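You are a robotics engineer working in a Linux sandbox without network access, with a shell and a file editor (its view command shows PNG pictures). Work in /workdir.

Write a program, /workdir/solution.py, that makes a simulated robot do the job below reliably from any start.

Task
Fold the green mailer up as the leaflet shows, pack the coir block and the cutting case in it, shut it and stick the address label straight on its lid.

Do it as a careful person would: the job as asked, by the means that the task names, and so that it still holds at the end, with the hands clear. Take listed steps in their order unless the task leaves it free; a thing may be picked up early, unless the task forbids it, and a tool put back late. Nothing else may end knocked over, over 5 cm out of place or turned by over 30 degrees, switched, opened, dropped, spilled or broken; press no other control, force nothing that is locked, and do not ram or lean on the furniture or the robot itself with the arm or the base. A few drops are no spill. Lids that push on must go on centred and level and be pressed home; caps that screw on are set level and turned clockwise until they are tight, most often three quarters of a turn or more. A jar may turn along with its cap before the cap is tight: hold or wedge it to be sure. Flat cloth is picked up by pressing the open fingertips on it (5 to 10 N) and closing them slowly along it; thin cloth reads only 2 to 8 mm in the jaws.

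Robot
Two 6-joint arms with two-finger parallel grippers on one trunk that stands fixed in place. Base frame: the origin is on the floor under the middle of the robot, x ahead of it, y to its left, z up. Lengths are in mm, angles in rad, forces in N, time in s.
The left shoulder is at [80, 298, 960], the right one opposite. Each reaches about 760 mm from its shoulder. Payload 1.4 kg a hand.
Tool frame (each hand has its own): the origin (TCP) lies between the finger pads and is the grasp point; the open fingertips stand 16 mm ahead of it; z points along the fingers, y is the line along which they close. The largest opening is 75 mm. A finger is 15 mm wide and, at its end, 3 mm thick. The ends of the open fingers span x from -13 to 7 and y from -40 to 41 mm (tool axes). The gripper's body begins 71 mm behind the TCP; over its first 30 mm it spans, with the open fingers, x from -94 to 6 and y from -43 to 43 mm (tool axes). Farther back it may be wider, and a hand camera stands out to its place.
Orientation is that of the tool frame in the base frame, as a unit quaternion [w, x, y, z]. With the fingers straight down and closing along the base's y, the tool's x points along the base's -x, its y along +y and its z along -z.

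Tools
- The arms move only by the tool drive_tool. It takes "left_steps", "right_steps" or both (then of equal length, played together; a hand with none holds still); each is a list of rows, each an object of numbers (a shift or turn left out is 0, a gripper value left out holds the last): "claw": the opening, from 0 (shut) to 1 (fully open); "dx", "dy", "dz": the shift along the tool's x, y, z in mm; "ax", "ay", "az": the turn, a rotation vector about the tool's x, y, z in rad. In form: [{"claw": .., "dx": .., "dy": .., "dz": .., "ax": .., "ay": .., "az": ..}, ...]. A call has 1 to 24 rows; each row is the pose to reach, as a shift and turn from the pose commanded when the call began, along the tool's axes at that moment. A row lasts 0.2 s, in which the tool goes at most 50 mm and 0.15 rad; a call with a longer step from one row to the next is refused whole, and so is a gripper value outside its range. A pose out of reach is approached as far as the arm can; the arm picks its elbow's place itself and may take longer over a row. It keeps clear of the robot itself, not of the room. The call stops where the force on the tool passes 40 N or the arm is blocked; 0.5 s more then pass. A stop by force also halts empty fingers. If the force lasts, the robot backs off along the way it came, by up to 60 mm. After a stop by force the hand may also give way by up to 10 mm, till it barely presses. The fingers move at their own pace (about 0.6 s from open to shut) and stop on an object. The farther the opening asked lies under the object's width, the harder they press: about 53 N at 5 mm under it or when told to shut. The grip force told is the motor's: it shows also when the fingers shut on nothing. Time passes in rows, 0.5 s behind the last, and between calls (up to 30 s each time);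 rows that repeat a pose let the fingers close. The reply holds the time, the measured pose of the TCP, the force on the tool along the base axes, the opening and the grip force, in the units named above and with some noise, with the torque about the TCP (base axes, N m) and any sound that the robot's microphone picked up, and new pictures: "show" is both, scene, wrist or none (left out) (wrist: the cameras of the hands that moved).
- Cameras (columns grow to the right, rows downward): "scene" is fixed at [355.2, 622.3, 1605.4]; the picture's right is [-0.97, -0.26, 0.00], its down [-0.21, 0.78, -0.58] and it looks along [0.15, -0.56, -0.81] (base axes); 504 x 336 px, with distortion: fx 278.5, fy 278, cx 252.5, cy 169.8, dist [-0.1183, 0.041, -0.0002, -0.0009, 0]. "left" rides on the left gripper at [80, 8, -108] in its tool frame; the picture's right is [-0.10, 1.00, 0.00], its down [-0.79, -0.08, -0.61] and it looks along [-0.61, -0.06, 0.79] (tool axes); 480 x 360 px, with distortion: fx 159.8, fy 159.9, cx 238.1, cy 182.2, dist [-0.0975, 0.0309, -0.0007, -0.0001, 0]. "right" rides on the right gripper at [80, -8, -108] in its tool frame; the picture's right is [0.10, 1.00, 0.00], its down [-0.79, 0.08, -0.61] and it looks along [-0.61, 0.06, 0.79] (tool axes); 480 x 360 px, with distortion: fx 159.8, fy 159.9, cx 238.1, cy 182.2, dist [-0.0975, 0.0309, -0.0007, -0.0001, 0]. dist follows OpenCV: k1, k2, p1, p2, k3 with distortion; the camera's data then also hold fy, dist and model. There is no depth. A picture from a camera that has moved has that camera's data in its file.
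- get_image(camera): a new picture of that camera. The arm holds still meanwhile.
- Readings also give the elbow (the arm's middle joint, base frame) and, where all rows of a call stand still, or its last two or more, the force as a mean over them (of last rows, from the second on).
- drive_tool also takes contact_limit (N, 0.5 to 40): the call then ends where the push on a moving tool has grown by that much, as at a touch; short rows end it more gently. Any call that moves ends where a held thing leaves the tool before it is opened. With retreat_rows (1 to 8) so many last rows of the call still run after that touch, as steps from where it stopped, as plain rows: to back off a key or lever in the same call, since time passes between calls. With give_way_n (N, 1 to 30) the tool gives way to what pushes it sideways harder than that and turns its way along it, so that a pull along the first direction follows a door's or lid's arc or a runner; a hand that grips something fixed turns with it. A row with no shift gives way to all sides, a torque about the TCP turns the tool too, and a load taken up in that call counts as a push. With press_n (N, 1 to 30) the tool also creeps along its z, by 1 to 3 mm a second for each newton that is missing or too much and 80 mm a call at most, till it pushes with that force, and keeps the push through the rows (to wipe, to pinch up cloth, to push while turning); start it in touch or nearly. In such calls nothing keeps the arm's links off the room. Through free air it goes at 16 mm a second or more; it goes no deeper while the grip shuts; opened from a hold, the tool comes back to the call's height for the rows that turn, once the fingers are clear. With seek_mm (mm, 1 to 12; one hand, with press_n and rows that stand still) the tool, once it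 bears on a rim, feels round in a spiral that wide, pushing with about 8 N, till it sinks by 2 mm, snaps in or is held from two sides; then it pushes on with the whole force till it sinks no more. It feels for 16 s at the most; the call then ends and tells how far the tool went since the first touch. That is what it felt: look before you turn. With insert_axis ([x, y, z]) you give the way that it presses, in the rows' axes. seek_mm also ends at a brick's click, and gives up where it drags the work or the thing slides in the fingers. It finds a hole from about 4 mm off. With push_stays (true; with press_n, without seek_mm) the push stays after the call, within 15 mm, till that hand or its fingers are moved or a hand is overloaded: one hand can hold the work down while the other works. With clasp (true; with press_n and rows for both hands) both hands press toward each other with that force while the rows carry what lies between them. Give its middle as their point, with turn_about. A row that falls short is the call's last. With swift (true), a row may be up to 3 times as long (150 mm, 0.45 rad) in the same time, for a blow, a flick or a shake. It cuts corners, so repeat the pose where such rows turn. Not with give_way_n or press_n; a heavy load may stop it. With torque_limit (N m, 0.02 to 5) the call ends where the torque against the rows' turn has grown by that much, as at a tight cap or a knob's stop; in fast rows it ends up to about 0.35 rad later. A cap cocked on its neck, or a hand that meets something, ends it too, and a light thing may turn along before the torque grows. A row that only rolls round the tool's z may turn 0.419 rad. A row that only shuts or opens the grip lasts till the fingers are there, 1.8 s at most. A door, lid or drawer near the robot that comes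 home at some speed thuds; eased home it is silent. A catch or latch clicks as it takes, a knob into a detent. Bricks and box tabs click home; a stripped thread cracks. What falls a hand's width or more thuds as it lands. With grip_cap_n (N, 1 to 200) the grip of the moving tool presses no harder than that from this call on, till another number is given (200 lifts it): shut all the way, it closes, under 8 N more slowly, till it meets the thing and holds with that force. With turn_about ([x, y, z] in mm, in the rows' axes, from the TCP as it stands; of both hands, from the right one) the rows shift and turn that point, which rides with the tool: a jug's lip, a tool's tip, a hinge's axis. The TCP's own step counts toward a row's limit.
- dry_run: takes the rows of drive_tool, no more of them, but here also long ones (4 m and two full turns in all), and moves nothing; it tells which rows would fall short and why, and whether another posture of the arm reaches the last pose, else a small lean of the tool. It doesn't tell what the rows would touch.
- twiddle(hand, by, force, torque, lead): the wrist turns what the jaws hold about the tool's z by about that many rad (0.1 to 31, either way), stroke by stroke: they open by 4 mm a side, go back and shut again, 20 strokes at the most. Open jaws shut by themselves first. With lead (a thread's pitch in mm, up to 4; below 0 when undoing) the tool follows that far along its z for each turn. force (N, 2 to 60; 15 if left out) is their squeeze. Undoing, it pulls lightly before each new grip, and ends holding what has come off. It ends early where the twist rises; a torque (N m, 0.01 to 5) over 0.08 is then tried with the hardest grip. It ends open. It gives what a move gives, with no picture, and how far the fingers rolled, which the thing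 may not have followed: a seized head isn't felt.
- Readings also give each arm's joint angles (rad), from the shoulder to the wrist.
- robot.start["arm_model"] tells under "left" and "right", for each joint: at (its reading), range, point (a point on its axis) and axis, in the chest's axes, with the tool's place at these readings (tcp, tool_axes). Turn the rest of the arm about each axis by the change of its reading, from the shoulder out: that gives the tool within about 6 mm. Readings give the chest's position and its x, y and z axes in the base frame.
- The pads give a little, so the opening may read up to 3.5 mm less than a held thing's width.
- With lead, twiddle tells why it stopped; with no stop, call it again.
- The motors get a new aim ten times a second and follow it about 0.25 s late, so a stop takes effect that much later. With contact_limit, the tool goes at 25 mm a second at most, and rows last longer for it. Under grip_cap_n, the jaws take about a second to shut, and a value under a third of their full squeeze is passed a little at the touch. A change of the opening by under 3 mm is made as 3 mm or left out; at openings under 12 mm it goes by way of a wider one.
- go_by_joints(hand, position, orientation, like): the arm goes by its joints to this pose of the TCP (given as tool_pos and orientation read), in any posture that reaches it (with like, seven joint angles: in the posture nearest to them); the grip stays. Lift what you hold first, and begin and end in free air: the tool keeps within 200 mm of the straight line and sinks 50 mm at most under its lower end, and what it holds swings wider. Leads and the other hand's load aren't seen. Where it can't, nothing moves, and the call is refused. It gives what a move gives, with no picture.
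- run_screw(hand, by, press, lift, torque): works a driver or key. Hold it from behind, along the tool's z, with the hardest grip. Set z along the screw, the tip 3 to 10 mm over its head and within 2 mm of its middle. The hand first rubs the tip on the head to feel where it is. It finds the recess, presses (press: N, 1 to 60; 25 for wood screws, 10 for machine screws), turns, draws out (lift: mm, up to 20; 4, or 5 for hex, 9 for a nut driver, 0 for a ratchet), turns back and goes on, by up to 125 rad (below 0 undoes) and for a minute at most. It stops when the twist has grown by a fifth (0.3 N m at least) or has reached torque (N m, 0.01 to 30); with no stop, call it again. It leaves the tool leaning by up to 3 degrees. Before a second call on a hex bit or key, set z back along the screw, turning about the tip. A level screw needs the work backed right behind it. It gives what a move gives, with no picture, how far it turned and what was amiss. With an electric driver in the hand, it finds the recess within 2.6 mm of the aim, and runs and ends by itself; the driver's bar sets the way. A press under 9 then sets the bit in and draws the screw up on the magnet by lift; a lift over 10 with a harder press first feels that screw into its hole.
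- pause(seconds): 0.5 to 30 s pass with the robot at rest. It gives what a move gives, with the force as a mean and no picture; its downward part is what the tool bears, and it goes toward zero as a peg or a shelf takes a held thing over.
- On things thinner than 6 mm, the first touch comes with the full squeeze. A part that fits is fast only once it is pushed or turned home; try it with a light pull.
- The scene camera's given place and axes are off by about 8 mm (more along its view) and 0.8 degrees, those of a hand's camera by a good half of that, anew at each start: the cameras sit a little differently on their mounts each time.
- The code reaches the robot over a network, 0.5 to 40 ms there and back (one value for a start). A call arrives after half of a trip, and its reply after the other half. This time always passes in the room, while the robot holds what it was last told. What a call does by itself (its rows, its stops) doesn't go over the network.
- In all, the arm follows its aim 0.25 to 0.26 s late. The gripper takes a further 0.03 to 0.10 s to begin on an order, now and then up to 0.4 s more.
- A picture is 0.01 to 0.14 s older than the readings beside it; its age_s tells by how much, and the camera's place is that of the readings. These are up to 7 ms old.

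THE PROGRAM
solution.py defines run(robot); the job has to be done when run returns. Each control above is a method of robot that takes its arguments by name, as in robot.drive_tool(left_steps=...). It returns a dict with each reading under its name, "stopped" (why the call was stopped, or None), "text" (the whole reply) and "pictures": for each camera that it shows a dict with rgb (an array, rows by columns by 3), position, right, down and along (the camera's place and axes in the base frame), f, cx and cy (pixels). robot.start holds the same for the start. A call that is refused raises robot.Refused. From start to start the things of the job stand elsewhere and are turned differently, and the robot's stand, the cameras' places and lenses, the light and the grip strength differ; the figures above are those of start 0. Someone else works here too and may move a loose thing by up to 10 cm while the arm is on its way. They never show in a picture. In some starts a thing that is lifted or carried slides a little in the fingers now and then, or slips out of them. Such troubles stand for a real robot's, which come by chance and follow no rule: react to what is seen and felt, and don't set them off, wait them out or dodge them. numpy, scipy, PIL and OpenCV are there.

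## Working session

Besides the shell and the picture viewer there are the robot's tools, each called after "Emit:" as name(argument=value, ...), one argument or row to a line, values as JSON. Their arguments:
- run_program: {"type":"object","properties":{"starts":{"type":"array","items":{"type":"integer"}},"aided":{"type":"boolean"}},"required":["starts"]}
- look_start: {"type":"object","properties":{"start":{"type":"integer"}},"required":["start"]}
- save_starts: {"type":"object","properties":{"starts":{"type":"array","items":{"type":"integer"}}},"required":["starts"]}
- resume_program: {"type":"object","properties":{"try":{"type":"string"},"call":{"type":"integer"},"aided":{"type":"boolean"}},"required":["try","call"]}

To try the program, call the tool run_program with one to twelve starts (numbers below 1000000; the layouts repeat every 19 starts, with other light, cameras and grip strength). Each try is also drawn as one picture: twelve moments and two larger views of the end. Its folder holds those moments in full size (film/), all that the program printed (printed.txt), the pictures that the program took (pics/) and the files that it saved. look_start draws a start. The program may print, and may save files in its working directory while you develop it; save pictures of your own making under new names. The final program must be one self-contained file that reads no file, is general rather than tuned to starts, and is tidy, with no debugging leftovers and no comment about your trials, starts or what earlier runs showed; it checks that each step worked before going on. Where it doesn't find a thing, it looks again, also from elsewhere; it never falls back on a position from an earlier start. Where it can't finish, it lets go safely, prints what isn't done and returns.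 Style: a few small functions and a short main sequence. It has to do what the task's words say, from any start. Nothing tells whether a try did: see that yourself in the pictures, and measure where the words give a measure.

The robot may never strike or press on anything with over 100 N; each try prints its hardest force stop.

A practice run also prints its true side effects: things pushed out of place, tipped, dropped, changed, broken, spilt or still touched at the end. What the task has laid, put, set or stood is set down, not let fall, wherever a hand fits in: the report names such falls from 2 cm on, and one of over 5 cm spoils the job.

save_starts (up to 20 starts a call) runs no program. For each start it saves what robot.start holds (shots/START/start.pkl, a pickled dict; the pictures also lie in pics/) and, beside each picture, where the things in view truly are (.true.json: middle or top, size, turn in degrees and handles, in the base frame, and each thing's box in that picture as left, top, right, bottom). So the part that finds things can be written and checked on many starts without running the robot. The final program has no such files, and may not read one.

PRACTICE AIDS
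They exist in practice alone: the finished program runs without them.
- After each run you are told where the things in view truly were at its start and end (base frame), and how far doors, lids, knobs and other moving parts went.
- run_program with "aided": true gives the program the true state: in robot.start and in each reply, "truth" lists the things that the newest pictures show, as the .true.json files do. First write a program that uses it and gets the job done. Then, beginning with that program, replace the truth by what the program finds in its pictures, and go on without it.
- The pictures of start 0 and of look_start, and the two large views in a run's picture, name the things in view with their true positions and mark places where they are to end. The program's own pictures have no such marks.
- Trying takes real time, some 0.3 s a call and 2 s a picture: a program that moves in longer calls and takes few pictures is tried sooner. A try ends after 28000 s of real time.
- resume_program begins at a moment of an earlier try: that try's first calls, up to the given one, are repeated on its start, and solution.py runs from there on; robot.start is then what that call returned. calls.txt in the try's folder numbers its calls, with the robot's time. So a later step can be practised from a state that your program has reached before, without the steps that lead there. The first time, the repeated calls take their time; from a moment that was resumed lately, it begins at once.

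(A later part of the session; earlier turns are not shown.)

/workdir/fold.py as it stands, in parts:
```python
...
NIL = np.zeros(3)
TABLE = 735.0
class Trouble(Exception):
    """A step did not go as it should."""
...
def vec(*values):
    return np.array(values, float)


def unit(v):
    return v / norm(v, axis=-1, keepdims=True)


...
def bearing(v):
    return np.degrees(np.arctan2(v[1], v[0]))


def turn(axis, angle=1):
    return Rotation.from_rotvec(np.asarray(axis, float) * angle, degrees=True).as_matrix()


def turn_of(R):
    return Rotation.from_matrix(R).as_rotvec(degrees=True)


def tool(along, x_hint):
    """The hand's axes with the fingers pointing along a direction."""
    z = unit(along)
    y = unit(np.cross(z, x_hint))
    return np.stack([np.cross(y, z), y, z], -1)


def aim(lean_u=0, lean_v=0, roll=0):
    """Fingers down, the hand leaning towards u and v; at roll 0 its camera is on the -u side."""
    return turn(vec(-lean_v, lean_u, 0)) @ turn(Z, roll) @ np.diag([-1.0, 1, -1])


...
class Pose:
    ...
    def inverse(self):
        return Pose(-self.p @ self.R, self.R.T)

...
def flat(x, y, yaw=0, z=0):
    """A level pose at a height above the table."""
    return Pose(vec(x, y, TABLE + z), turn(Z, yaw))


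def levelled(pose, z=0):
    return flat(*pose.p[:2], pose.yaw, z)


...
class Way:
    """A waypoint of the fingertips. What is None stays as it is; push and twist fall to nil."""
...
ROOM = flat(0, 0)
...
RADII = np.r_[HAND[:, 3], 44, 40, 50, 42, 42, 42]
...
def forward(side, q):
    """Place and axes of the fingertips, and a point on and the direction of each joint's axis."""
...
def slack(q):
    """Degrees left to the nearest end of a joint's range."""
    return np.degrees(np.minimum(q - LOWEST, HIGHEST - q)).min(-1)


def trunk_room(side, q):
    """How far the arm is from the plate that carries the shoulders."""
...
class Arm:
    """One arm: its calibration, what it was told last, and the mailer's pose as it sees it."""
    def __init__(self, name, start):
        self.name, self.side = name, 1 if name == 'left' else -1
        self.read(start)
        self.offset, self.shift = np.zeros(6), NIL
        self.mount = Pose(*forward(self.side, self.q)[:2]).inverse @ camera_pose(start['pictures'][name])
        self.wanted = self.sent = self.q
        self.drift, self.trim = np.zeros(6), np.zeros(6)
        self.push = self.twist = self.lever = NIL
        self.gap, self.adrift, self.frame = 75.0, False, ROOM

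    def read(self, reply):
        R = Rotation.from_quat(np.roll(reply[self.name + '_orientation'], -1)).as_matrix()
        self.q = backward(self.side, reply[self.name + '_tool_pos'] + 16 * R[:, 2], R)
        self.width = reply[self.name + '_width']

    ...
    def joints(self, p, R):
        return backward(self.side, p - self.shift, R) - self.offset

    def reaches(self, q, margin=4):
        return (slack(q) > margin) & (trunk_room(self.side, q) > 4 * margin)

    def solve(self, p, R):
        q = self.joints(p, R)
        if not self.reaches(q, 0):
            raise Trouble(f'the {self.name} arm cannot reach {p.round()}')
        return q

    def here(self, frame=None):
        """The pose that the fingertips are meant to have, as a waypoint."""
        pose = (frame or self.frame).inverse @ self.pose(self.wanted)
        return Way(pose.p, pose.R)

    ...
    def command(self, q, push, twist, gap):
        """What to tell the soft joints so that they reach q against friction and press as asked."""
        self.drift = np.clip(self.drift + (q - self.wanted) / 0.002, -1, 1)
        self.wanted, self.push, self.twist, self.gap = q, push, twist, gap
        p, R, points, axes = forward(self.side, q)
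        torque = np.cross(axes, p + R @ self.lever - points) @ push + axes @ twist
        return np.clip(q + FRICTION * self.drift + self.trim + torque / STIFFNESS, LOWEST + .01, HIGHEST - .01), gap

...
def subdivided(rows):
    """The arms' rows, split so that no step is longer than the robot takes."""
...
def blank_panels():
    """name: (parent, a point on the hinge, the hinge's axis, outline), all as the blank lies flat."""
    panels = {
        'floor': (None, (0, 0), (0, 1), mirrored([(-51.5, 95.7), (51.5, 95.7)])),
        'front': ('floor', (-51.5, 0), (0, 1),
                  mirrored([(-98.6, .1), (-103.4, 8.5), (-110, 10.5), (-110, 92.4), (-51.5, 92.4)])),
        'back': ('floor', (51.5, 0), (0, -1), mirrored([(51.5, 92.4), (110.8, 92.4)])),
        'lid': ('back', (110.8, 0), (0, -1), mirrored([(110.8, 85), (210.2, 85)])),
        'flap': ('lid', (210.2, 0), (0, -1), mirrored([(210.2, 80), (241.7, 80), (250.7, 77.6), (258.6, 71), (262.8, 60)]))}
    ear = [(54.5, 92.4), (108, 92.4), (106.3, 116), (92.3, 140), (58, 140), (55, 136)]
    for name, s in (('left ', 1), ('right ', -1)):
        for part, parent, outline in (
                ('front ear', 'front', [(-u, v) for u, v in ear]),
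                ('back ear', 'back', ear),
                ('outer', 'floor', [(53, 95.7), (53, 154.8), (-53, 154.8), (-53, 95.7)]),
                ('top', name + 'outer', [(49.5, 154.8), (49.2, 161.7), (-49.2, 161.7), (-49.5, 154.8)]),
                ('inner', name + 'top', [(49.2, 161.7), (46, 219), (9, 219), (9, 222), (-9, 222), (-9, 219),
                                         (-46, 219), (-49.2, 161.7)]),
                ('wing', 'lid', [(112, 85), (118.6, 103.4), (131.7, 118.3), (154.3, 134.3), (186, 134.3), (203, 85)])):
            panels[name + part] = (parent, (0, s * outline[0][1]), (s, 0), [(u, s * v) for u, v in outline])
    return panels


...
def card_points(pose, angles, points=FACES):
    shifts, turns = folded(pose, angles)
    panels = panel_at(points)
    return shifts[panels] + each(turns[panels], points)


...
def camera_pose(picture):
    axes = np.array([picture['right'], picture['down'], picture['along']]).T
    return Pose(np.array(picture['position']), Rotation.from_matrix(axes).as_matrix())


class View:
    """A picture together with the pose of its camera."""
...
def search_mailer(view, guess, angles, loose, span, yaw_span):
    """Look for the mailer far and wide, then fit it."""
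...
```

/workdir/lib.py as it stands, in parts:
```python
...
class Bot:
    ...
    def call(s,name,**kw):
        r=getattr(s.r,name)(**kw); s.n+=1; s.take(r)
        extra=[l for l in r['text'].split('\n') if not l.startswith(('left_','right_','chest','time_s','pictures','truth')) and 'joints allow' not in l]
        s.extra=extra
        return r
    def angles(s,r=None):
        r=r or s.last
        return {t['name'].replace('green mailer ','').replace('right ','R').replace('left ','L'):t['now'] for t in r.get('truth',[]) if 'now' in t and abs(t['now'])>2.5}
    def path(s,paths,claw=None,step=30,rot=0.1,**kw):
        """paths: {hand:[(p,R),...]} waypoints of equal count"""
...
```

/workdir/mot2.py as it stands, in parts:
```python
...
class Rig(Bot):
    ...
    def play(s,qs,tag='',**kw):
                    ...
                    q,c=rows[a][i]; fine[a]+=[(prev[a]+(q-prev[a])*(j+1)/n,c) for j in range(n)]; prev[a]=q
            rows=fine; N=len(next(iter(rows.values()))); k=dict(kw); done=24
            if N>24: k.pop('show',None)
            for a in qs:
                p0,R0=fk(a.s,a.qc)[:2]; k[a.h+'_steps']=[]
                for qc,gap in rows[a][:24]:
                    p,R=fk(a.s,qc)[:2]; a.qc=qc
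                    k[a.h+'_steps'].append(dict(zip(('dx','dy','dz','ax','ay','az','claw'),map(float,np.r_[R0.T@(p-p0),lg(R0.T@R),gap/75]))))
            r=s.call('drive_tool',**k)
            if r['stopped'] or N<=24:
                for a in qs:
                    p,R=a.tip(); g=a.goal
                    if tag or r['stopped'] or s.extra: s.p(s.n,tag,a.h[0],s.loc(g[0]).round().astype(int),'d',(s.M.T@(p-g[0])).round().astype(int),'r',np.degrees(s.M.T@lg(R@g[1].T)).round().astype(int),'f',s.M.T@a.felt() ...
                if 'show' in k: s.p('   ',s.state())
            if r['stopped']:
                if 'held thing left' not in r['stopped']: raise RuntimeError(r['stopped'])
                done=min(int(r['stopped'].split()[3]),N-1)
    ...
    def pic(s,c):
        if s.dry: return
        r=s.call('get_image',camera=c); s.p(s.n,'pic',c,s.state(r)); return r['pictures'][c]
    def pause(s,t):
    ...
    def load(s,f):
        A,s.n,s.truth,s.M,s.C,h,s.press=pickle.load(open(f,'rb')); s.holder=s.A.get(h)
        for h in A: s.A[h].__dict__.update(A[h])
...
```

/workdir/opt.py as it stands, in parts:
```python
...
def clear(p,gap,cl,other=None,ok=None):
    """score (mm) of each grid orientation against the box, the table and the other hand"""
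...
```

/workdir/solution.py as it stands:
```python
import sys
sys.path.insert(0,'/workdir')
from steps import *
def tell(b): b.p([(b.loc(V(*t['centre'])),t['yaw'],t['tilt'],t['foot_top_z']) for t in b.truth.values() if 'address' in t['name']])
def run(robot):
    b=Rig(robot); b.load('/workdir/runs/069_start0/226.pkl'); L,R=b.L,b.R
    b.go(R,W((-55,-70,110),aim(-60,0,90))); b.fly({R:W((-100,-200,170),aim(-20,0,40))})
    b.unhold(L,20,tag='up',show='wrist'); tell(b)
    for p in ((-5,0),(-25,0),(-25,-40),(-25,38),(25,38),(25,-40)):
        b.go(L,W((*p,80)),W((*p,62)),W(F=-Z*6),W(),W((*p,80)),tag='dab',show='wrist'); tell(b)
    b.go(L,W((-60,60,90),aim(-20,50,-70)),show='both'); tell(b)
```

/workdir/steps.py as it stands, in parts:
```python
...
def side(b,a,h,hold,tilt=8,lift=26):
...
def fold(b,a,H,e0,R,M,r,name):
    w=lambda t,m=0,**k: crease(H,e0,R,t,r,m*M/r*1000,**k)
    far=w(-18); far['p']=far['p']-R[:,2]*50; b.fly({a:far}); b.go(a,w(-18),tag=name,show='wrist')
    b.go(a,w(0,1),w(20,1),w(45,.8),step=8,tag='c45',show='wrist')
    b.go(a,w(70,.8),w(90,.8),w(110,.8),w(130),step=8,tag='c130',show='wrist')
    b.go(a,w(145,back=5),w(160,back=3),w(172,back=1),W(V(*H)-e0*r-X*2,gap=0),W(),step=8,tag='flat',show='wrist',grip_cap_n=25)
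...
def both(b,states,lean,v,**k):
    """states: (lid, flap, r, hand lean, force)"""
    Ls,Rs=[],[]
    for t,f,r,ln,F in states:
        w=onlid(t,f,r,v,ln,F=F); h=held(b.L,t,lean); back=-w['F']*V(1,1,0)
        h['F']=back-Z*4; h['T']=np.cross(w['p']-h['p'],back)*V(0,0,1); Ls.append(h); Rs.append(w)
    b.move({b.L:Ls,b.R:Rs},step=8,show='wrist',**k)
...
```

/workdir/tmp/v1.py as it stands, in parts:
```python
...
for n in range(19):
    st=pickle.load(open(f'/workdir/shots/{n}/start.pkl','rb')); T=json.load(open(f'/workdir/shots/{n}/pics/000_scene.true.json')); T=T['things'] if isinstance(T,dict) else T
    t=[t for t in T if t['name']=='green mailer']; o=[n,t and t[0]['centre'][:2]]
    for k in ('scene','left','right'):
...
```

```bash
cd /workdir; cat > src/4_rig.py <<'E'
# ---------------------------------------------------------------- moving

class Rig:
    """The robot, and what is known of the things on the table."""

    def __init__(self, robot):
        self.robot = robot
        self.arms = self.left, self.right = Arm('left', robot.start), Arm('right', robot.start)
        self.angles = {}                                     # of the mailer's hinges
        self.fixtures = np.mgrid[200:700:25, -600:-90:25, TABLE + 80:TABLE + 81].reshape(3, -1).T
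        self.things = {}
        self.edge = None                                     # x of the table's front edge
        self.heard = ''
        self.random = np.random.default_rng(0)

    def other(self, arm):
        return self.right if arm is self.left else self.left

    def call(self, control, **arguments):
        try:
            reply = getattr(self.robot, control)(**arguments)
        except self.robot.Refused as refusal:
            raise Trouble(str(refusal))
        if 'left_tool_pos' in reply:
            for arm in self.arms:
                arm.read(reply)
        self.heard += reply['text']
        return reply

    def pause(self, seconds):
        self.call('pause', seconds=seconds)

    def play(self, plans, **options):
        """Run rows of (joint angles, push, twist, gap) for one arm or both."""
        rows = {arm: [arm.command(*row) for row in plan] for arm, plan in plans.items()}
        while all(rows.values()):
            rows, held = subdivided(rows), {arm: (arm.sent, arm.gap) for arm in self.arms}
            steps = {arm.name + '_steps': arm.steps(plan[:24]) for arm, plan in rows.items()}
            reply, done = self.call('drive_tool', **steps, **options), 24
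            if reply['stopped'] or 'out of reach' in reply['text']:
                for arm in self.arms:                        # the robot now aims at where the hands are
                    arm.sent, arm.adrift = arm.q, True
                if 'held thing left' not in (reply['stopped'] or ''):
                    for arm in self.arms:
                        arm.wanted, arm.push, arm.twist = arm.q, NIL, NIL
                    raise Trouble(reply['stopped'] or 'a pose was out of reach')
                count = len(next(iter(rows.values())))
                rows = {arm: rows.get(arm, [held[arm]] * count) for arm in self.arms}
                done = min(int(reply['stopped'].split()[3]), count - 1)
            rows = {arm: plan[done:] for arm, plan in rows.items()}

    def move(self, paths, frame=None, step=25, **options):
        """Lead the fingertips straight from waypoint to waypoint, given in the mailer's frame or another."""
        plans = {arm: [] for arm in paths}
        now = {arm: replace(arm.here(ROOM), gap=arm.gap, push=arm.push, twist=arm.twist) for arm in paths}
        for i in range(max(map(len, paths.values()))):
            then = {arm: in_room(path[min(i, len(path) - 1)], frame or arm.frame, now[arm]) for arm, path in paths.items()}
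            count = max(rows_between(now[arm], then[arm], step) for arm in paths)
            for arm in paths:
                for t in np.arange(1, count + 1) / count:
                    way = blend(now[arm], then[arm], t)
                    plans[arm].append((arm.solve(ROOM(way.p), way.R), way.push, way.twist, way.gap))
            now = then
        self.play(plans, **options)

    def go(self, arm, *ways, **options):
        self.move({arm: ways}, **options)

    def travel(self, arm, way, frame=None):
        """Go through free air to a waypoint, round whatever is in the way."""
        way = in_room(way, frame or arm.frame, Way(gap=arm.gap))
        self.travel_to_joints(arm, arm.solve(ROOM(way.p), way.R), way.gap)

    def travel_to_joints(self, arm, goal, gap):
        if arm.adrift:
            tcp = arm.tcp(arm.sent)
            quaternion = np.roll(Rotation.from_matrix(tcp.R).as_quat(), 1)
            self.call('go_by_joints', hand=arm.name, position=tcp.p.tolist(), orientation=quaternion.tolist())
            arm.adrift = False
        corners, plan = find_route(arm, goal, max(gap, arm.gap), self.obstacles(arm), self.random), []
        for a, b in zip(corners, corners[1:]):
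            plan += [(q, NIL, NIL, gap) for q in np.linspace(a, b, 2 + int(sweep(b - a) / 36))[1:]]
        self.play({arm: plan})

    def obstacles(self, arm):
        other = self.other(arm)
        shell = unit(np.mgrid[-1:2:.9, -1:2:.9, -1:2:.9].reshape(3, -1).T)
        hand = other.spheres(other.q)[:, None] + RADII[:, None, None] * shell
        return np.vstack([hand.reshape(-1, 3), self.fixtures, card_points(arm.frame, self.angles)])

    def view(self, arm):
        picture = self.call('get_image', camera=arm.name)['pictures'][arm.name]
        return View(picture, arm.pose(arm.q) @ arm.mount)

    def put_mailer(self, pose):
        for arm in self.arms:
            arm.frame = pose


def in_room(way, frame, before):
    """The waypoint in the room's frame, with what it leaves out taken from the one before."""
    frame = ROOM.inverse @ frame
    return Way(before.p if way.p is None else frame(way.p), before.R if way.R is None else frame.R @ way.R,
               before.gap if way.gap is None else way.gap, frame.R @ (way.push + NIL), frame.R @ (way.twist + NIL))


def rows_between(a, b, step):
    needs = (norm(b.p - a.p) / step, norm(turn_of(a.R.T @ b.R)) / 5, norm(b.push - a.push) / 3, abs(b.gap - a.gap) / 20)
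    return max(1, int(np.ceil(max(needs) - 0.02)))


def blend(a, b, t):
    p, gap, push, twist = (x + (y - x) * t for x, y in ((a.p, b.p), (a.gap, b.gap), (a.push, b.push), (a.twist, b.twist)))
    return Way(p, a.R @ turn(turn_of(a.R.T @ b.R), t), gap, push, twist)


def sweep(change):
    """About how far the hand goes for a change of the joint angles."""
    return norm(change * vec(520, 560, 450, 300, 300, 300), axis=-1)


def clearance(spheres, tree):
    x, y, z = np.moveaxis(spheres, -1, 0)
    beyond = 690 + 0.3 * (z - TABLE) - x                     # the leaflet stands behind the work
    return np.minimum.reduce([tree.query(spheres, distance_upper_bound=100)[0], z - TABLE - 15, beyond, 640 - y]) - RADII


def find_route(arm, goal, gap, obstacles, random):
    """Corners, in joint space, of a short way that keeps clear of everything."""
    tree, start = cKDTree(obstacles), arm.wanted
    ends = arm.spheres(np.array([start, goal]), gap)[:, None]
    tight, trunk = clearance(ends, tree), trunk_room(arm.side, np.array([start, goal])).min()

    def free(a, b):
        q = np.linspace(a, b, 2 + int(sweep(b - a) / 15))
        spheres = arm.spheres(q, gap)
        need = np.minimum(margin, (tight - 3 + margin / 200 * norm(spheres - ends, axis=-1)).min(0))
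        return (clearance(spheres, tree) > need).all() and trunk_room(arm.side, q).min() > min(20, trunk - 2)

    def near(q, other):
        pose, ways = arm.pose(q), [q]
        for size in np.linspace(0.15, 1, 40):
            p = pose.p + size * (random.normal(0, 60, 3) + random.uniform(0, 160) * Z - random.uniform(0, 120) * pose.R[:, 2])
            ways.append(arm.joints(p, pose.R) + (other - q) * random.uniform(0, 0.5) * size)
        return [way for way in ways if way is q or slack(way) > 2 and free(q, way)]

    for margin in (30, 20, 10, 4):
        if free(start, goal):
            return [start, goal]
        lasts = near(goal, start)
        routes = [[start, a, b, goal] for a in near(start, goal) for b in lasts]
        for route in sorted(routes, key=lambda route: sweep(np.diff(route, axis=0)).sum())[:400]:
            if free(*route[1:3]):
                return route
    raise Trouble(f'no free way for the {arm.name} arm')


E
cat > src/5_calibrate.py <<'E'
# ---------------------------------------------------------------- calibration

def rest(rig, arm):
    """Take a hand up and out to its own side."""
    rig.travel(arm, Way((330, 400 * arm.side, 230), aim(-10, 0, -25 * arm.side), gap=0), ROOM)


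def viewpoints(rig, arm, count=9):
    """Widely different postures from which the hand's camera sees the blank."""
    sight = unit(rig.random.normal(0, 0.6, (3000, 3)) * vec(1, 1, 0) - Z)
    cameras = tool(sight, rig.random.normal(size=sight.shape)) @ turn(X, -12)
    eyes = arm.frame(30 * X) - sight * rig.random.uniform(230, 340, (len(sight), 1))
    q = arm.joints(eyes + cameras @ arm.mount.inverse.p, cameras @ arm.mount.inverse.R)
    q = q[arm.reaches(q, 10)]
    q = q[clearance(arm.spheres(q), cKDTree(rig.obstacles(arm))).min(1) > 55]
    chosen = [arm.wanted]
    while len(chosen) <= count:
        chosen.append(q[norm(q[:, None] - chosen, axis=2).min(1).argmax()])
    for i in range(1, count):
        chosen[i:] = sorted(chosen[i:], key=lambda q: sweep(q - chosen[i - 1]))
    return chosen[1:]


def survey(rig, arm):
    """Joint readings, each with the camera's pose relative to the blank."""
    shots = []
    for q in viewpoints(rig, arm):
        rig.travel_to_joints(arm, q, 0)
        view = rig.view(arm)
        seen = search_mailer(view, arm.frame, {}, {}, 64, 15)
        if seen.match > 0.7 and seen.count > 100:
            shots.append((arm.q, seen.pose.inverse @ view.pose))
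    rest(rig, arm)
    return shots


def solve_calibration(rig, shots):
    """Fit each arm's joint offsets and camera mount, and the blank's pose; return the typical misfit."""
    mounts, guess = [arm.mount for arm in rig.arms], rig.left.frame
    doubt = np.r_[[0.06] * 6, [4] * 3, [0.5] * 3, 3, 3, 5]

    def misfits(x):
        rig.put_mailer(flat(*x[30:]))
        errors = []
        for arm, mount, own, taken in zip(rig.arms, mounts, x[:30].reshape(2, 15) * doubt, shots):
            arm.offset, arm.mount, arm.shift = own[:6], mount @ Pose(own[6:9], turn(own[9:12])), own[12:]
            for q, camera in taken:
                error = arm.frame.inverse @ arm.pose(q) @ arm.mount @ camera.inverse
                errors += [error.p / 1.2, turn_of(error.R) / 0.3]
        return np.concatenate(errors + [x[:30]])

    fit = least_squares(misfits, np.r_[np.zeros(30), guess.p[:2], guess.yaw], loss='soft_l1', f_scale=1.5, max_nfev=30)
    return np.percentile(abs(misfits(fit.x)[:-30]), 90)


def calibrate(rig):
    """Find the blank, then learn from many views of it where the hands truly are."""
    pictures = rig.robot.start['pictures'].values()
    sightings = [search_mailer(View(picture, camera_pose(picture)), flat(440, 60), {}, {}, 200, 180) for picture in pictures]
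    rig.put_mailer(levelled(max(sightings, key=lambda seen: seen.match * seen.count).pose))
    for arm in rig.arms:
        rest(rig, arm)
    solve_calibration(rig, [survey(rig, arm) for arm in rig.arms])


E
cat > src/9_main.py <<'E'
STEPS = (calibrate,)


def run(robot):
    rig = Rig(robot)
    for step in STEPS:
        step(rig)
E
cat > devlib.py <<'E'


# ======== development harness (not part of the final program)
import pickle, sys, time, traceback
np.set_printoptions(precision=1, suppress=True, linewidth=220)
LOG = None; NCALL = [0]; TRUTH = {}; DATA = dict(moves=[], shots=[]); T0 = time.time()
def say(*a): print(*a, file=LOG, flush=True)
def where():
    f = sys._getframe(2); names = []
    while f:
        if f.f_code.co_name not in ('play', 'move', 'go', 'travel_to_joints', '<listcomp>', '_play', 'call', '_call', 'view', 'attempt', '<lambda>'): names.append(f'{f.f_code.co_name}')
        if len(names) == 2: break
        f = f.f_back
    return '<'.join(names)
SHORT = lambda k: k.replace('green mailer ', '').replace('right ', 'R').replace('left ', 'L').replace(' wall', '').replace('wall ', '').replace('front ear', 'fear').replace('back ear', 'bear').replace('tuck ', '').replace('lid wing', 'wing')
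def truth_pose(T):
    loc = {'Louter': (0, 95.7, 1, 0), 'Router': (0, -95.7, -1, 0), 'front': (-51.5, 0, 1, -90), 'back': (51.5, 0, -1, -90)}
    ks = [k for k in loc if k in T]
    if not ks: return None
    yaw = np.degrees(np.angle(sum(np.exp(1j * np.radians(bearing(np.array(T[k]['axis']) * loc[k][2]) + loc[k][3])) for k in ks)))
    c = [np.array(T[k]['pivot']) - turn(Z, yaw) @ vec(*loc[k][:2], 0) for k in ks] + ([np.array(T['green mailer']['centre'])] if 'green mailer' in T else [])
    return flat(*np.mean(c, 0)[:2], yaw)
def truth_text():
    p = truth_pose(TRUTH)
    return ' '.join(f'{k}:{t["now"]:.0f}' for k, t in TRUTH.items() if abs(t.get('now', 0)) > 2.5 and not (abs(t['now'] - 89) < 4 and k[1:] in ('outer', 'inner', 'top', 'fear', 'bear'))) + (f' @{p.p[:2].round().astype(int)} {p.yaw:.1f}' if p else '') + (f' tilt {TRUTH["green mailer"]["tilt"]}' if TRUTH.get('green mailer', {}).get('tilt') else '')
_call0, _play0 = Rig.call, Rig.play
def _call(rig, control, **kw):
    if control == 'drive_tool' and any(k in where() for k in CFG.get('show', ())) and not where().startswith('travel'): kw['show'] = 'wrist'
    NCALL[0] += 1; r = _call0(rig, control, **kw)
    if r.get('pictures'): TRUTH.clear(); TRUTH.update({SHORT(t['name']): t for t in r.get('truth', [])})
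    extra = [l[:170] for l in r['text'].split('\n') if not l.startswith(('left_', 'right_', 'chest', 'time_s', 'pictures', 'truth')) and 'joints allow' not in l and l.strip()]
    if extra: say(NCALL[0], '!!', *extra)
    if 'show' in kw and TRUTH: say(NCALL[0], '   T', truth_text())
    if control == 'get_image' and kw['camera'] != 'scene':
        a = rig.left if kw['camera'] == 'left' else rig.right; DATA['shots'].append((NCALL[0], a.name, a.q, a.drift, truth_pose(TRUTH), dict(TRUTH), a.pose(a.q) @ a.mount, a.frame, dict(rig.angles)))
    return r
def _play(rig, plans, **kw):
    _play0(rig, plans, **kw)
    for a in plans:
        DATA['moves'].append((NCALL[0], a.name, a.wanted, a.sent, a.q, a.drift, norm(a.push), where()))
        g, m = a.frame.inverse @ a.pose(a.wanted), a.frame.inverse @ a.pose(a.q)
        if not CFG.get('quiet') or not any(k in where() for k in CFG['quiet']):
            say(NCALL[0], where(), a.name[0], g.p.round().astype(int), 'd', (m.p - g.p).round().astype(int), *(['w', a.width] if abs(a.width - a.gap) > 1.2 else []))
Rig.call, Rig.play = _call, _play
def run(robot):
    global LOG
    LOG = open('log.txt', 'w'); rig = Rig(robot); names = [s.__name__ for s in STEPS]; first = 0
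    if CFG.get('resume'):
        f = CFG['resume']; state, NCALL[0] = pickle.load(open(f'/workdir/runs/{f}.pkl', 'rb')); first = names.index(CFG.get('first') or f.split('/')[1].split('-')[0])
        for a, d in zip(rig.arms, state.pop('arms')): a.__dict__.update(unpack(d))
        rig.__dict__.update(unpack(state))
    try:
        for step in STEPS[first:]:
            state = pack_({k: v for k, v in rig.__dict__.items() if k not in ('robot', 'arms', 'left', 'right', 'heard')}); state['arms'] = [pack_(a.__dict__) for a in rig.arms]
            pickle.dump((state, NCALL[0]), open(step.__name__ + '.pkl', 'wb')); say('=====', step.__name__, 'call', NCALL[0], f'{time.time() - T0:.0f}s')
            if step.__name__ == CFG.get('stop'): break
            globals().get('attempt', lambda rig, step: step(rig))(rig, step)
    except Exception as e:
        say(traceback.format_exc()[-900:]); print('FAILED', step.__name__, repr(e)[:200])
    say('end', NCALL[0], f'{time.time() - T0:.0f}s')
    pickle.dump(pack_(DATA), open('data.pkl', 'wb'))
def pack_(x):
    if isinstance(x, Pose): return ('Pose', x.p, x.R)
    if isinstance(x, dict): return {k: pack_(v) for k, v in x.items()}
    if type(x) in (list, tuple): return type(x)(pack_(v) for v in x)
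    return x
def unpack(x):
    if type(x) is tuple and len(x) == 3 and isinstance(x[0], str) and x[0] == 'Pose': return Pose(x[1], x[2])
    if isinstance(x, dict): return {k: unpack(v) for k, v in x.items()}
    if type(x) in (list, tuple): return type(x)(unpack(v) for v in x)
    return x
_solve0 = solve_calibration
def solve_calibration(rig, shots):
    DATA['cal'] = (shots, [a.mount for a in rig.arms]); r = _solve0(rig, shots)
    say('cal', [len(s) for s in shots], round(r, 2), rig.left.frame.p, round(rig.left.frame.yaw, 1), truth_text(), *[(a.offset * 1000).round().astype(int) for a in rig.arms], *[a.shift for a in rig.arms]); return r
E
cat > build <<'E'
#!/bin/bash
# ./build 'dict(...)' -> dev solution.py ; ./build final
cd /workdir; cat src/[0-9]*.py > fold.py; python3 -m py_compile fold.py || exit 1
if [ "$1" = final ]; then cp fold.py solution.py; else (cat fold.py; echo; echo "CFG = ${1:-dict()}"; cat devlib.py) > solution.py; fi
E
./build; cat > tmp/v2.py <<'E'
import sys,pickle,json,time; sys.path.insert(0,'/workdir')
from fold import *
np.set_printoptions(precision=1,suppress=True,linewidth=200)
class Fake: pass
for n,C in ((0,(463,121,8)),(7,(480,72,10)),(17,(429,-65,15)),(12,(511,2,-170))):
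    r=Fake(); r.start=pickle.load(open(f'/workdir/shots/{n}/start.pkl','rb')); rig=Rig(r); rig.put_mailer(flat(*C))
    def play(plans):
        for a,p in plans.items(): a.wanted=a.q=p[-1][0]; a.gap=0; print(len(p),end=' ')
    rig.play=play; t=time.time()
    for a in rig.arms: rest(rig,a)
    for a in rig.arms:
        Q=viewpoints(rig,a)
        for q in Q: rig.travel_to_joints(a,q,0)
        rest(rig,a)
        if n==0: print(); print(np.c_[np.degrees(Q),forward(a.side,np.array(Q))[0]].round())
    print(time.time()-t)
E
python3 tmp/v2.py
```

```text
10 23 15 17 15 18 19 30 20 23 17 28 
[[ -16.   20.   99.   40.   11.  105.  481.  189.  845.]
 [ -31.   10.  149.  -30.  -13.   86.  398.  198.  831.]
 [ -41.    6.  120.   27.  -28.   17.  363.  162.  850.]
 [   0.   28.  103.   30.   35.  -31.  431.  176.  819.]
 [ -24.   -1.  142.   -6.   -1. -108.  376.  115.  856.]
 [ -57.   50.   65.   82.  -50.  -28.  356.   70.  839.]
 [ -54.   48.   62.   79.  -48.  106.  449.   40.  882.]
 [  -6.   63.   33.   91.   29.   20.  485.  181.  815.]
 [  -4.   59.   41.   89.   27.  -90.  509.  144.  837.]]
21 16 19 15 12 14 15 20 18 32 
[[  34.   43.   70.   40.  -22. -102.  510.   36.  829.]
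 [  58.   34.  111.  -14.   28.  -85.  414.   39.  833.]
 [  68.   59.   55.   49.   50.  -32.  393.   97.  821.]
 [  62.   60.   24.   88.   29.   40.  350.  115.  866.]
 [  46.   54.   31.   78.    0.  107.  426.  141.  895.]
 [  61.   37.   78.   36.   27.  106.  365.  147.  841.]
 [  30.   26.   98.   22.  -27.   52.  390.   22.  858.]
 [  31.   55.   33.   81.  -23.    8.  444.   21.  878.]
 [  55.   72.   13.   82.   20.  -89.  475.  110.  841.]]
0.10328269004821777
9 21 18 18 19 17 19 16 18 28 20 21 20 14 14 13 14 23 27 13 27 32 0.10543417930603027
17 6 19 19 27 17 17 17 34 16 33 30 18 14 15 14 17 13 21 25 31 28 0.2180650234222412
7 20 18 17 18 16 17 21 14 17 17 27 21 12 11 17 17 20 17 14 14 26 0.1011650562286377
```

Emit:
run_program(
  starts=[1,7,12,15],
  aided=true,
)

```text
start 1: the program ran to its end; ended at 111 s after 46 calls; force stops 0; side effects: none; picture: runs/071_start1/film.png
truly, at the start (base frame, mm): green mailer middle [459.0, 185.0, 736.0], turned -107.0 degrees; coir block middle [328.0, 377.0, 743.0], turned 101.0 degrees; green mailer inside top [463.0, 184.0, 738.0], turned -107.0 degrees; cutting case middle [597.0, 492.0, 743.0], turned -92.0 degrees; address label middle [519.0, -181.0, 810.0], turned -115.0 degrees; green mailer right front ear middle [350.0, 98.0, 736.0], turned to -0.0 degrees (shut 90.0, open 0.0); green mailer right inner wall middle [404.0, 3.0, 736.0], turned to -0.0 degrees (shut 90.0, open 0.0); green mailer right wall top middle [413.0, 33.0, 736.0], turned to -0.0 degrees (shut 90.0, open 0.0); green mailer right outer wall middle [423.0, 65.0, 736.0], turned to -0.0 degrees (shut 90.0, open 0.0); green mailer front wall middle [382.0, 208.0, 736.0], turned to 0.0 degrees (shut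 90.0, open 0.0); green mailer left front ear middle [417.0, 318.0, 736.0], turned to -0.0 degrees (shut 90.0, open 0.0); green mailer right back ear middle [502.0, 52.0, 736.0], turned to 0.0 degrees (shut 90.0, open 0.0); green mailer left outer wall middle [496.0, 305.0, 736.0], turned to -0.0 degrees (shut 90.0, open 0.0); green mailer left wall top middle [505.0, 336.0, 736.0], turned to -0.0 degrees (shut 90.0, open 0.0); green mailer left inner wall middle [515.0, 367.0, 736.0], turned to -0.0 degrees (shut 90.0, open 0.0); green mailer back wall middle [537.0, 161.0, 736.0], turned to -0.0 degrees (shut 90.0, open 0.0)
truly, at the end (base frame, mm): green mailer middle [459.0, 185.0, 736.0], turned -107.0 degrees; coir block middle [328.0, 377.0, 743.0], turned 101.0 degrees; green mailer inside top [463.0, 184.0, 738.0], turned -107.0 degrees; cutting case middle [597.0, 492.0, 743.0], turned -92.0 degrees; address label middle [519.0, -181.0, 810.0], turned -115.0 degrees; green mailer left front ear middle [417.0, 318.0, 736.0], turned to -0.0 degrees (shut 90.0, open 0.0); green mailer left wall top middle [505.0, 336.0, 736.0], turned to -0.0 degrees (shut 90.0, open 0.0); green mailer left inner wall middle [515.0, 367.0, 736.0], turned to -0.0 degrees (shut 90.0, open 0.0); green mailer left outer wall middle [496.0, 305.0, 736.0], turned to -0.0 degrees (shut 90.0, open 0.0); green mailer front wall middle [382.0, 208.0, 736.0], turned to 0.0 degrees (shut 90.0, open 0.0); green mailer left back ear middle [569.0, 271.0, 736.0], turned to 0.0 degrees (shut 90.0, open 0.0); label feeder middle [562.0, -201.0, 772.0], turned -115.0 degrees; green mailer right front ear middle [350.0, 98.0, 736.0], turned to -0.0 degrees (shut 90.0, open 0.0); green mailer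 back wall middle [537.0, 161.0, 736.0], turned to -0.0 degrees (shut 90.0, open 0.0); green mailer right outer wall middle [423.0, 65.0, 736.0], turned to -0.0 degrees (shut 90.0, open 0.0); green mailer left lid wing middle [644.0, 239.0, 736.0], turned to 0.0 degrees (shut 90.0, open 0.0)
truly, parts that move: green mailer right front ear turns from 90 (shut) to 0 (open) degrees: -0 at the start, -0 to -0 on the way, -0 at the end; green mailer right inner wall turns from 90 (shut) to 0 (open) degrees: -0 at the start, -0 to -0 on the way, -0 at the end; green mailer right wall top turns from 90 (shut) to 0 (open) degrees: -0 at the start, -0 to -0 on the way, -0 at the end; green mailer right outer wall turns from 90 (shut) to 0 (open) degrees: -0 at the start, -0 to -0 on the way, -0 at the end; green mailer front wall turns from 90 (shut) to 0 (open) degrees: 0 at the start, 0 to 0 on the way, 0 at the end; green mailer left front ear turns from 90 (shut) to 0 (open) degrees: -0 at the start, -0 to -0 on the way, -0 at the end; green mailer right back ear turns from 90 (shut) to 0 (open) degrees: 0 at the start, 0 to 0 on the way, 0 at the end; green mailer left outer wall turns from 90 (shut) to 0 (open) degrees: -0 at the start, -0 to -0 on the way, -0 at the end

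start 7: the program ran to its end; ended at 107 s after 45 calls; force stops 0; side effects: none; picture: runs/071_start7/film.png
truly, at the start (base frame, mm): green mailer middle [480.0, 72.0, 736.0], turned -80.0 degrees; coir block middle [536.0, 462.0, 743.0], turned 24.0 degrees; green mailer inside top [484.0, 72.0, 738.0], turned -80.0 degrees; cutting case middle [569.0, 329.0, 743.0], turned 177.0 degrees; address label middle [472.0, -315.0, 810.0], turned -74.0 degrees; green mailer right front ear middle [421.0, -55.0, 736.0], turned to -0.0 degrees (shut 90.0, open 0.0); green mailer front wall middle [401.0, 58.0, 736.0], turned to -0.0 degrees (shut 90.0, open 0.0); green mailer right outer wall middle [502.0, -52.0, 736.0], turned to -0.0 degrees (shut 90.0, open 0.0); green mailer right wall top middle [507.0, -84.0, 736.0], turned to -0.0 degrees (shut 90.0, open 0.0); green mailer right inner wall middle [513.0, -116.0, 736.0], turned to -0.0 degrees (shut 90.0, open 0.0); green mailer left front ear middle [382.0, 171.0, 736.0], turned to -0.0 degrees (shut 90.0, open 0.0); green mailer right back ear middle [578.0, -28.0, 736.0], turned to 0.0 degrees (shut 90.0, open 0.0); green mailer left outer wall middle [459.0, 195.0, 736.0], turned to -0.0 degrees (shut 90.0, open 0.0); green mailer back wall middle [560.0, 85.0, 736.0], turned to -0.0 degrees (shut 90.0, open 0.0); label feeder middle [519.0, -302.0, 772.0], turned -74.0 degrees; green mailer left wall top middle [453.0, 228.0, 736.0], turned to -0.0 degrees (shut 90.0, open 0.0)
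truly, at the end (base frame, mm): green mailer middle [480.0, 72.0, 736.0], turned -80.0 degrees; coir block middle [536.0, 462.0, 743.0], turned 24.0 degrees; green mailer inside top [484.0, 72.0, 738.0], turned -80.0 degrees; cutting case middle [569.0, 329.0, 743.0], turned 177.0 degrees; address label middle [472.0, -315.0, 810.0], turned -74.0 degrees; label feeder middle [519.0, -302.0, 772.0], turned -74.0 degrees; green mailer left inner wall middle [448.0, 259.0, 736.0], turned to -0.0 degrees (shut 90.0, open 0.0); green mailer left wall top middle [453.0, 228.0, 736.0], turned to -0.0 degrees (shut 90.0, open 0.0); green mailer left front ear middle [382.0, 171.0, 736.0], turned to -0.0 degrees (shut 90.0, open 0.0); green mailer left outer wall middle [459.0, 195.0, 736.0], turned to -0.0 degrees (shut 90.0, open 0.0); green mailer left back ear middle [539.0, 198.0, 736.0], turned to 0.0 degrees (shut 90.0, open 0.0); green mailer right inner wall middle [513.0, -116.0, 736.0], turned to -0.0 degrees (shut 90.0, open 0.0); green mailer front wall middle [401.0, 58.0, 736.0], turned to -0.0 degrees (shut 90.0, open 0.0); green mailer left lid wing middle [621.0, 203.0, 736.0], turned to 0.0 degrees (shut 90.0, open 0.0); green mailer right front ear middle [421.0, -55.0, 736.0], turned to -0.0 degrees (shut 90.0, open 0.0); green mailer right wall top middle [507.0, -84.0, 736.0], turned to -0.0 degrees (shut 90.0, open 0.0)
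truly, parts that move: green mailer right front ear turns from 90 (shut) to 0 (open) degrees: -0 at the start, -0 to -0 on the way, -0 at the end; green mailer front wall turns from 90 (shut) to 0 (open) degrees: -0 at the start, -0 to -0 on the way, -0 at the end; green mailer right outer wall turns from 90 (shut) to 0 (open) degrees: -0 at the start, -0 to -0 on the way, -0 at the end; green mailer right wall top turns from 90 (shut) to 0 (open) degrees: -0 at the start, -0 to -0 on the way, -0 at the end; green mailer right inner wall turns from 90 (shut) to 0 (open) degrees: -0 at the start, -0 to -0 on the way, -0 at the end; green mailer left front ear turns from 90 (shut) to 0 (open) degrees: -0 at the start, -0 to -0 on the way, -0 at the end; green mailer right back ear turns from 90 (shut) to 0 (open) degrees: 0 at the start, 0 to 0 on the way, 0 at the end; green mailer left outer wall turns from 90 (shut) to 0 (open) degrees: -0 at the start, -0 to -0 on the way, -0 at the end

start 12: the program ran to its end; ended at 104 s after 43 calls; force stops 0; side effects: none; picture: runs/071_start12/film.png
truly, at the start (base frame, mm): green mailer middle [511.0, 2.0, 736.0], turned 100.0 degrees; coir block middle [403.0, 390.0, 743.0], turned -118.0 degrees; green mailer inside top [507.0, 1.0, 738.0], turned 100.0 degrees; cutting case middle [617.0, 352.0, 743.0], turned 128.0 degrees; address label middle [502.0, -316.0, 810.0], turned -115.0 degrees; green mailer tuck flap middle [278.0, -40.0, 736.0], turned to -0.0 degrees (shut 90.0, open 0.0); green mailer left lid wing middle [371.0, -131.0, 736.0], turned to 0.0 degrees (shut 90.0, open 0.0); green mailer lid middle [353.0, -26.0, 736.0], turned to -0.0 degrees (shut 90.0, open 0.0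); green mailer back wall middle [431.0, -12.0, 736.0], turned to -0.0 degrees (shut 90.0, open 0.0); green mailer left back ear middle [453.0, -125.0, 736.0], turned to 0.0 degrees (shut 90.0, open 0.0); green mailer right lid wing middle [334.0, 78.0, 736.0], turned to 0.0 degrees (shut 90.0, open 0.0); green mailer right back ear middle [412.0, 101.0, 736.0], turned to 0.0 degrees (shut 90.0, open 0.0); green mailer left outer wall middle [533.0, -122.0, 736.0], turned to -0.0 degrees (shut 90.0, open 0.0); green mailer left wall top middle [538.0, -154.0, 736.0], turned to -0.0 degrees (shut 90.0, open 0.0); green mailer left inner wall middle [544.0, -186.0, 736.0], turned to -0.0 degrees (shut 90.0, open 0.0); green mailer right outer wall middle [489.0, 125.0, 736.0], turned to -0.0 degrees (shut 90.0, open 0.0)
truly, at the end (base frame, mm): green mailer middle [511.0, 2.0, 736.0], turned 100.0 degrees; coir block middle [403.0, 390.0, 743.0], turned -118.0 degrees; green mailer inside top [507.0, 1.0, 738.0], turned 100.0 degrees; cutting case middle [617.0, 352.0, 743.0], turned 128.0 degrees; address label middle [502.0, -316.0, 810.0], turned -115.0 degrees; label feeder middle [546.0, -336.0, 772.0], turned -115.0 degrees; green mailer left lid wing middle [371.0, -131.0, 736.0], turned to 0.0 degrees (shut 90.0, open 0.0); green mailer right inner wall middle [477.0, 189.0, 736.0], turned to -0.0 degrees (shut 90.0, open 0.0); green mailer left back ear middle [453.0, -125.0, 736.0], turned to 0.0 degrees (shut 90.0, open 0.0); green mailer left inner wall middle [544.0, -186.0, 736.0], turned to -0.0 degrees (shut 90.0, open 0.0); green mailer right wall top middle [483.0, 158.0, 736.0], turned to -0.0 degrees (shut 90.0, open 0.0); green mailer left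 wall top middle [538.0, -154.0, 736.0], turned to -0.0 degrees (shut 90.0, open 0.0); green mailer right back ear middle [412.0, 101.0, 736.0], turned to 0.0 degrees (shut 90.0, open 0.0); green mailer right outer wall middle [489.0, 125.0, 736.0], turned to -0.0 degrees (shut 90.0, open 0.0); green mailer left outer wall middle [533.0, -122.0, 736.0], turned to -0.0 degrees (shut 90.0, open 0.0); green mailer right lid wing middle [334.0, 78.0, 736.0], turned to 0.0 degrees (shut 90.0, open 0.0)
truly, parts that move: green mailer tuck flap turns from 90 (shut) to 0 (open) degrees: -0 at the start, -0 to -0 on the way, -0 at the end; green mailer left lid wing turns from 90 (shut) to 0 (open) degrees: 0 at the start, 0 to 0 on the way, 0 at the end; green mailer lid turns from 90 (shut) to 0 (open) degrees: -0 at the start, -0 to -0 on the way, -0 at the end; green mailer back wall turns from 90 (shut) to 0 (open) degrees: -0 at the start, -0 to -0 on the way, -0 at the end; green mailer left back ear turns from 90 (shut) to 0 (open) degrees: 0 at the start, 0 to 0 on the way, 0 at the end; green mailer right lid wing turns from 90 (shut) to 0 (open) degrees: 0 at the start, 0 to 0 on the way, 0 at the end; green mailer right back ear turns from 90 (shut) to 0 (open) degrees: 0 at the start, 0 to 0 on the way, 0 at the end; green mailer left outer wall turns from 90 (shut) to 0 (open) degrees: -0 at the start, -0 to -0 on the way, -0 at the end

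start 15: the program ran to its end; ended at 110 s after 46 calls; force stops 0; side effects: none; picture: runs/071_start15/film.png
truly, at the start (base frame, mm): green mailer middle [359.0, 78.0, 736.0], turned -86.0 degrees; coir block middle [344.0, 369.0, 743.0], turned 162.0 degrees; green mailer inside top [363.0, 78.0, 738.0], turned -86.0 degrees; cutting case middle [474.0, 422.0, 743.0], turned -11.0 degrees; address label middle [342.0, -303.0, 810.0], turned -108.0 degrees; label feeder middle [387.0, -318.0, 772.0], turned -108.0 degrees; green mailer left inner wall middle [345.0, 268.0, 736.0], turned to -0.0 degrees (shut 90.0, open 0.0); green mailer left wall top middle [347.0, 236.0, 736.0], turned to -0.0 degrees (shut 90.0, open 0.0); green mailer left outer wall middle [350.0, 203.0, 736.0], turned to -0.0 degrees (shut 90.0, open 0.0); green mailer left front ear middle [271.0, 187.0, 736.0], turned to -0.0 degrees (shut 90.0, open 0.0); green mailer left back ear middle [430.0, 199.0, 736.0], turned to 0.0 degrees (shut 90.0, open 0.0); green mailer left lid wing middle [511.0, 196.0, 736.0], turned to 0.0 degrees (shut 90.0, open 0.0); green mailer front wall middle [278.0, 72.0, 736.0], turned to 0.0 degrees (shut 90.0, open 0.0); green mailer back wall middle [440.0, 84.0, 736.0], turned to -0.0 degrees (shut 90.0, open 0.0); green mailer lid middle [519.0, 90.0, 736.0], turned to -0.0 degrees (shut 90.0, open 0.0); green mailer tuck flap middle [594.0, 96.0, 736.0], turned to -0.0 degrees (shut 90.0, open 0.0)
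truly, at the end (base frame, mm): green mailer middle [359.0, 78.0, 736.0], turned -86.0 degrees; coir block middle [344.0, 369.0, 743.0], turned 162.0 degrees; green mailer inside top [363.0, 78.0, 738.0], turned -86.0 degrees; cutting case middle [474.0, 422.0, 743.0], turned -11.0 degrees; address label middle [342.0, -303.0, 810.0], turned -108.0 degrees; label feeder middle [387.0, -318.0, 772.0], turned -108.0 degrees; green mailer left inner wall middle [345.0, 268.0, 736.0], turned to -0.0 degrees (shut 90.0, open 0.0); green mailer left wall top middle [347.0, 236.0, 736.0], turned to -0.0 degrees (shut 90.0, open 0.0); green mailer left outer wall middle [350.0, 203.0, 736.0], turned to -0.0 degrees (shut 90.0, open 0.0); green mailer left front ear middle [271.0, 187.0, 736.0], turned to -0.0 degrees (shut 90.0, open 0.0); green mailer left back ear middle [430.0, 199.0, 736.0], turned to 0.0 degrees (shut 90.0, open 0.0); green mailer left lid wing middle [511.0, 196.0, 736.0], turned to 0.0 degrees (shut 90.0, open 0.0); green mailer right inner wall middle [373.0, -112.0, 736.0], turned to -0.0 degrees (shut 90.0, open 0.0); green mailer right wall top middle [371.0, -80.0, 736.0], turned to -0.0 degrees (shut 90.0, open 0.0); green mailer front wall middle [278.0, 72.0, 736.0], turned to 0.0 degrees (shut 90.0, open 0.0); green mailer back wall middle [440.0, 84.0, 736.0], turned to -0.0 degrees (shut 90.0, open 0.0)
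truly, parts that move: green mailer left inner wall turns from 90 (shut) to 0 (open) degrees: -0 at the start, -0 to -0 on the way, -0 at the end; green mailer left wall top turns from 90 (shut) to 0 (open) degrees: -0 at the start, -0 to -0 on the way, -0 at the end; green mailer left outer wall turns from 90 (shut) to 0 (open) degrees: -0 at the start, -0 to -0 on the way, -0 at the end; green mailer left front ear turns from 90 (shut) to 0 (open) degrees: -0 at the start, -0 to -0 on the way, -0 at the end; green mailer left back ear turns from 90 (shut) to 0 (open) degrees: 0 at the start, 0 to 0 on the way, 0 at the end; green mailer left lid wing turns from 90 (shut) to 0 (open) degrees: 0 at the start, 0 to 0 on the way, 0 at the end; green mailer front wall turns from 90 (shut) to 0 (open) degrees: 0 at the start, 0 to 0 on the way, 0 at the end; green mailer back wall turns from 90 (shut) to 0 (open) degrees: -0 at the start, -0 to -0 on the way, -0 at the end
```

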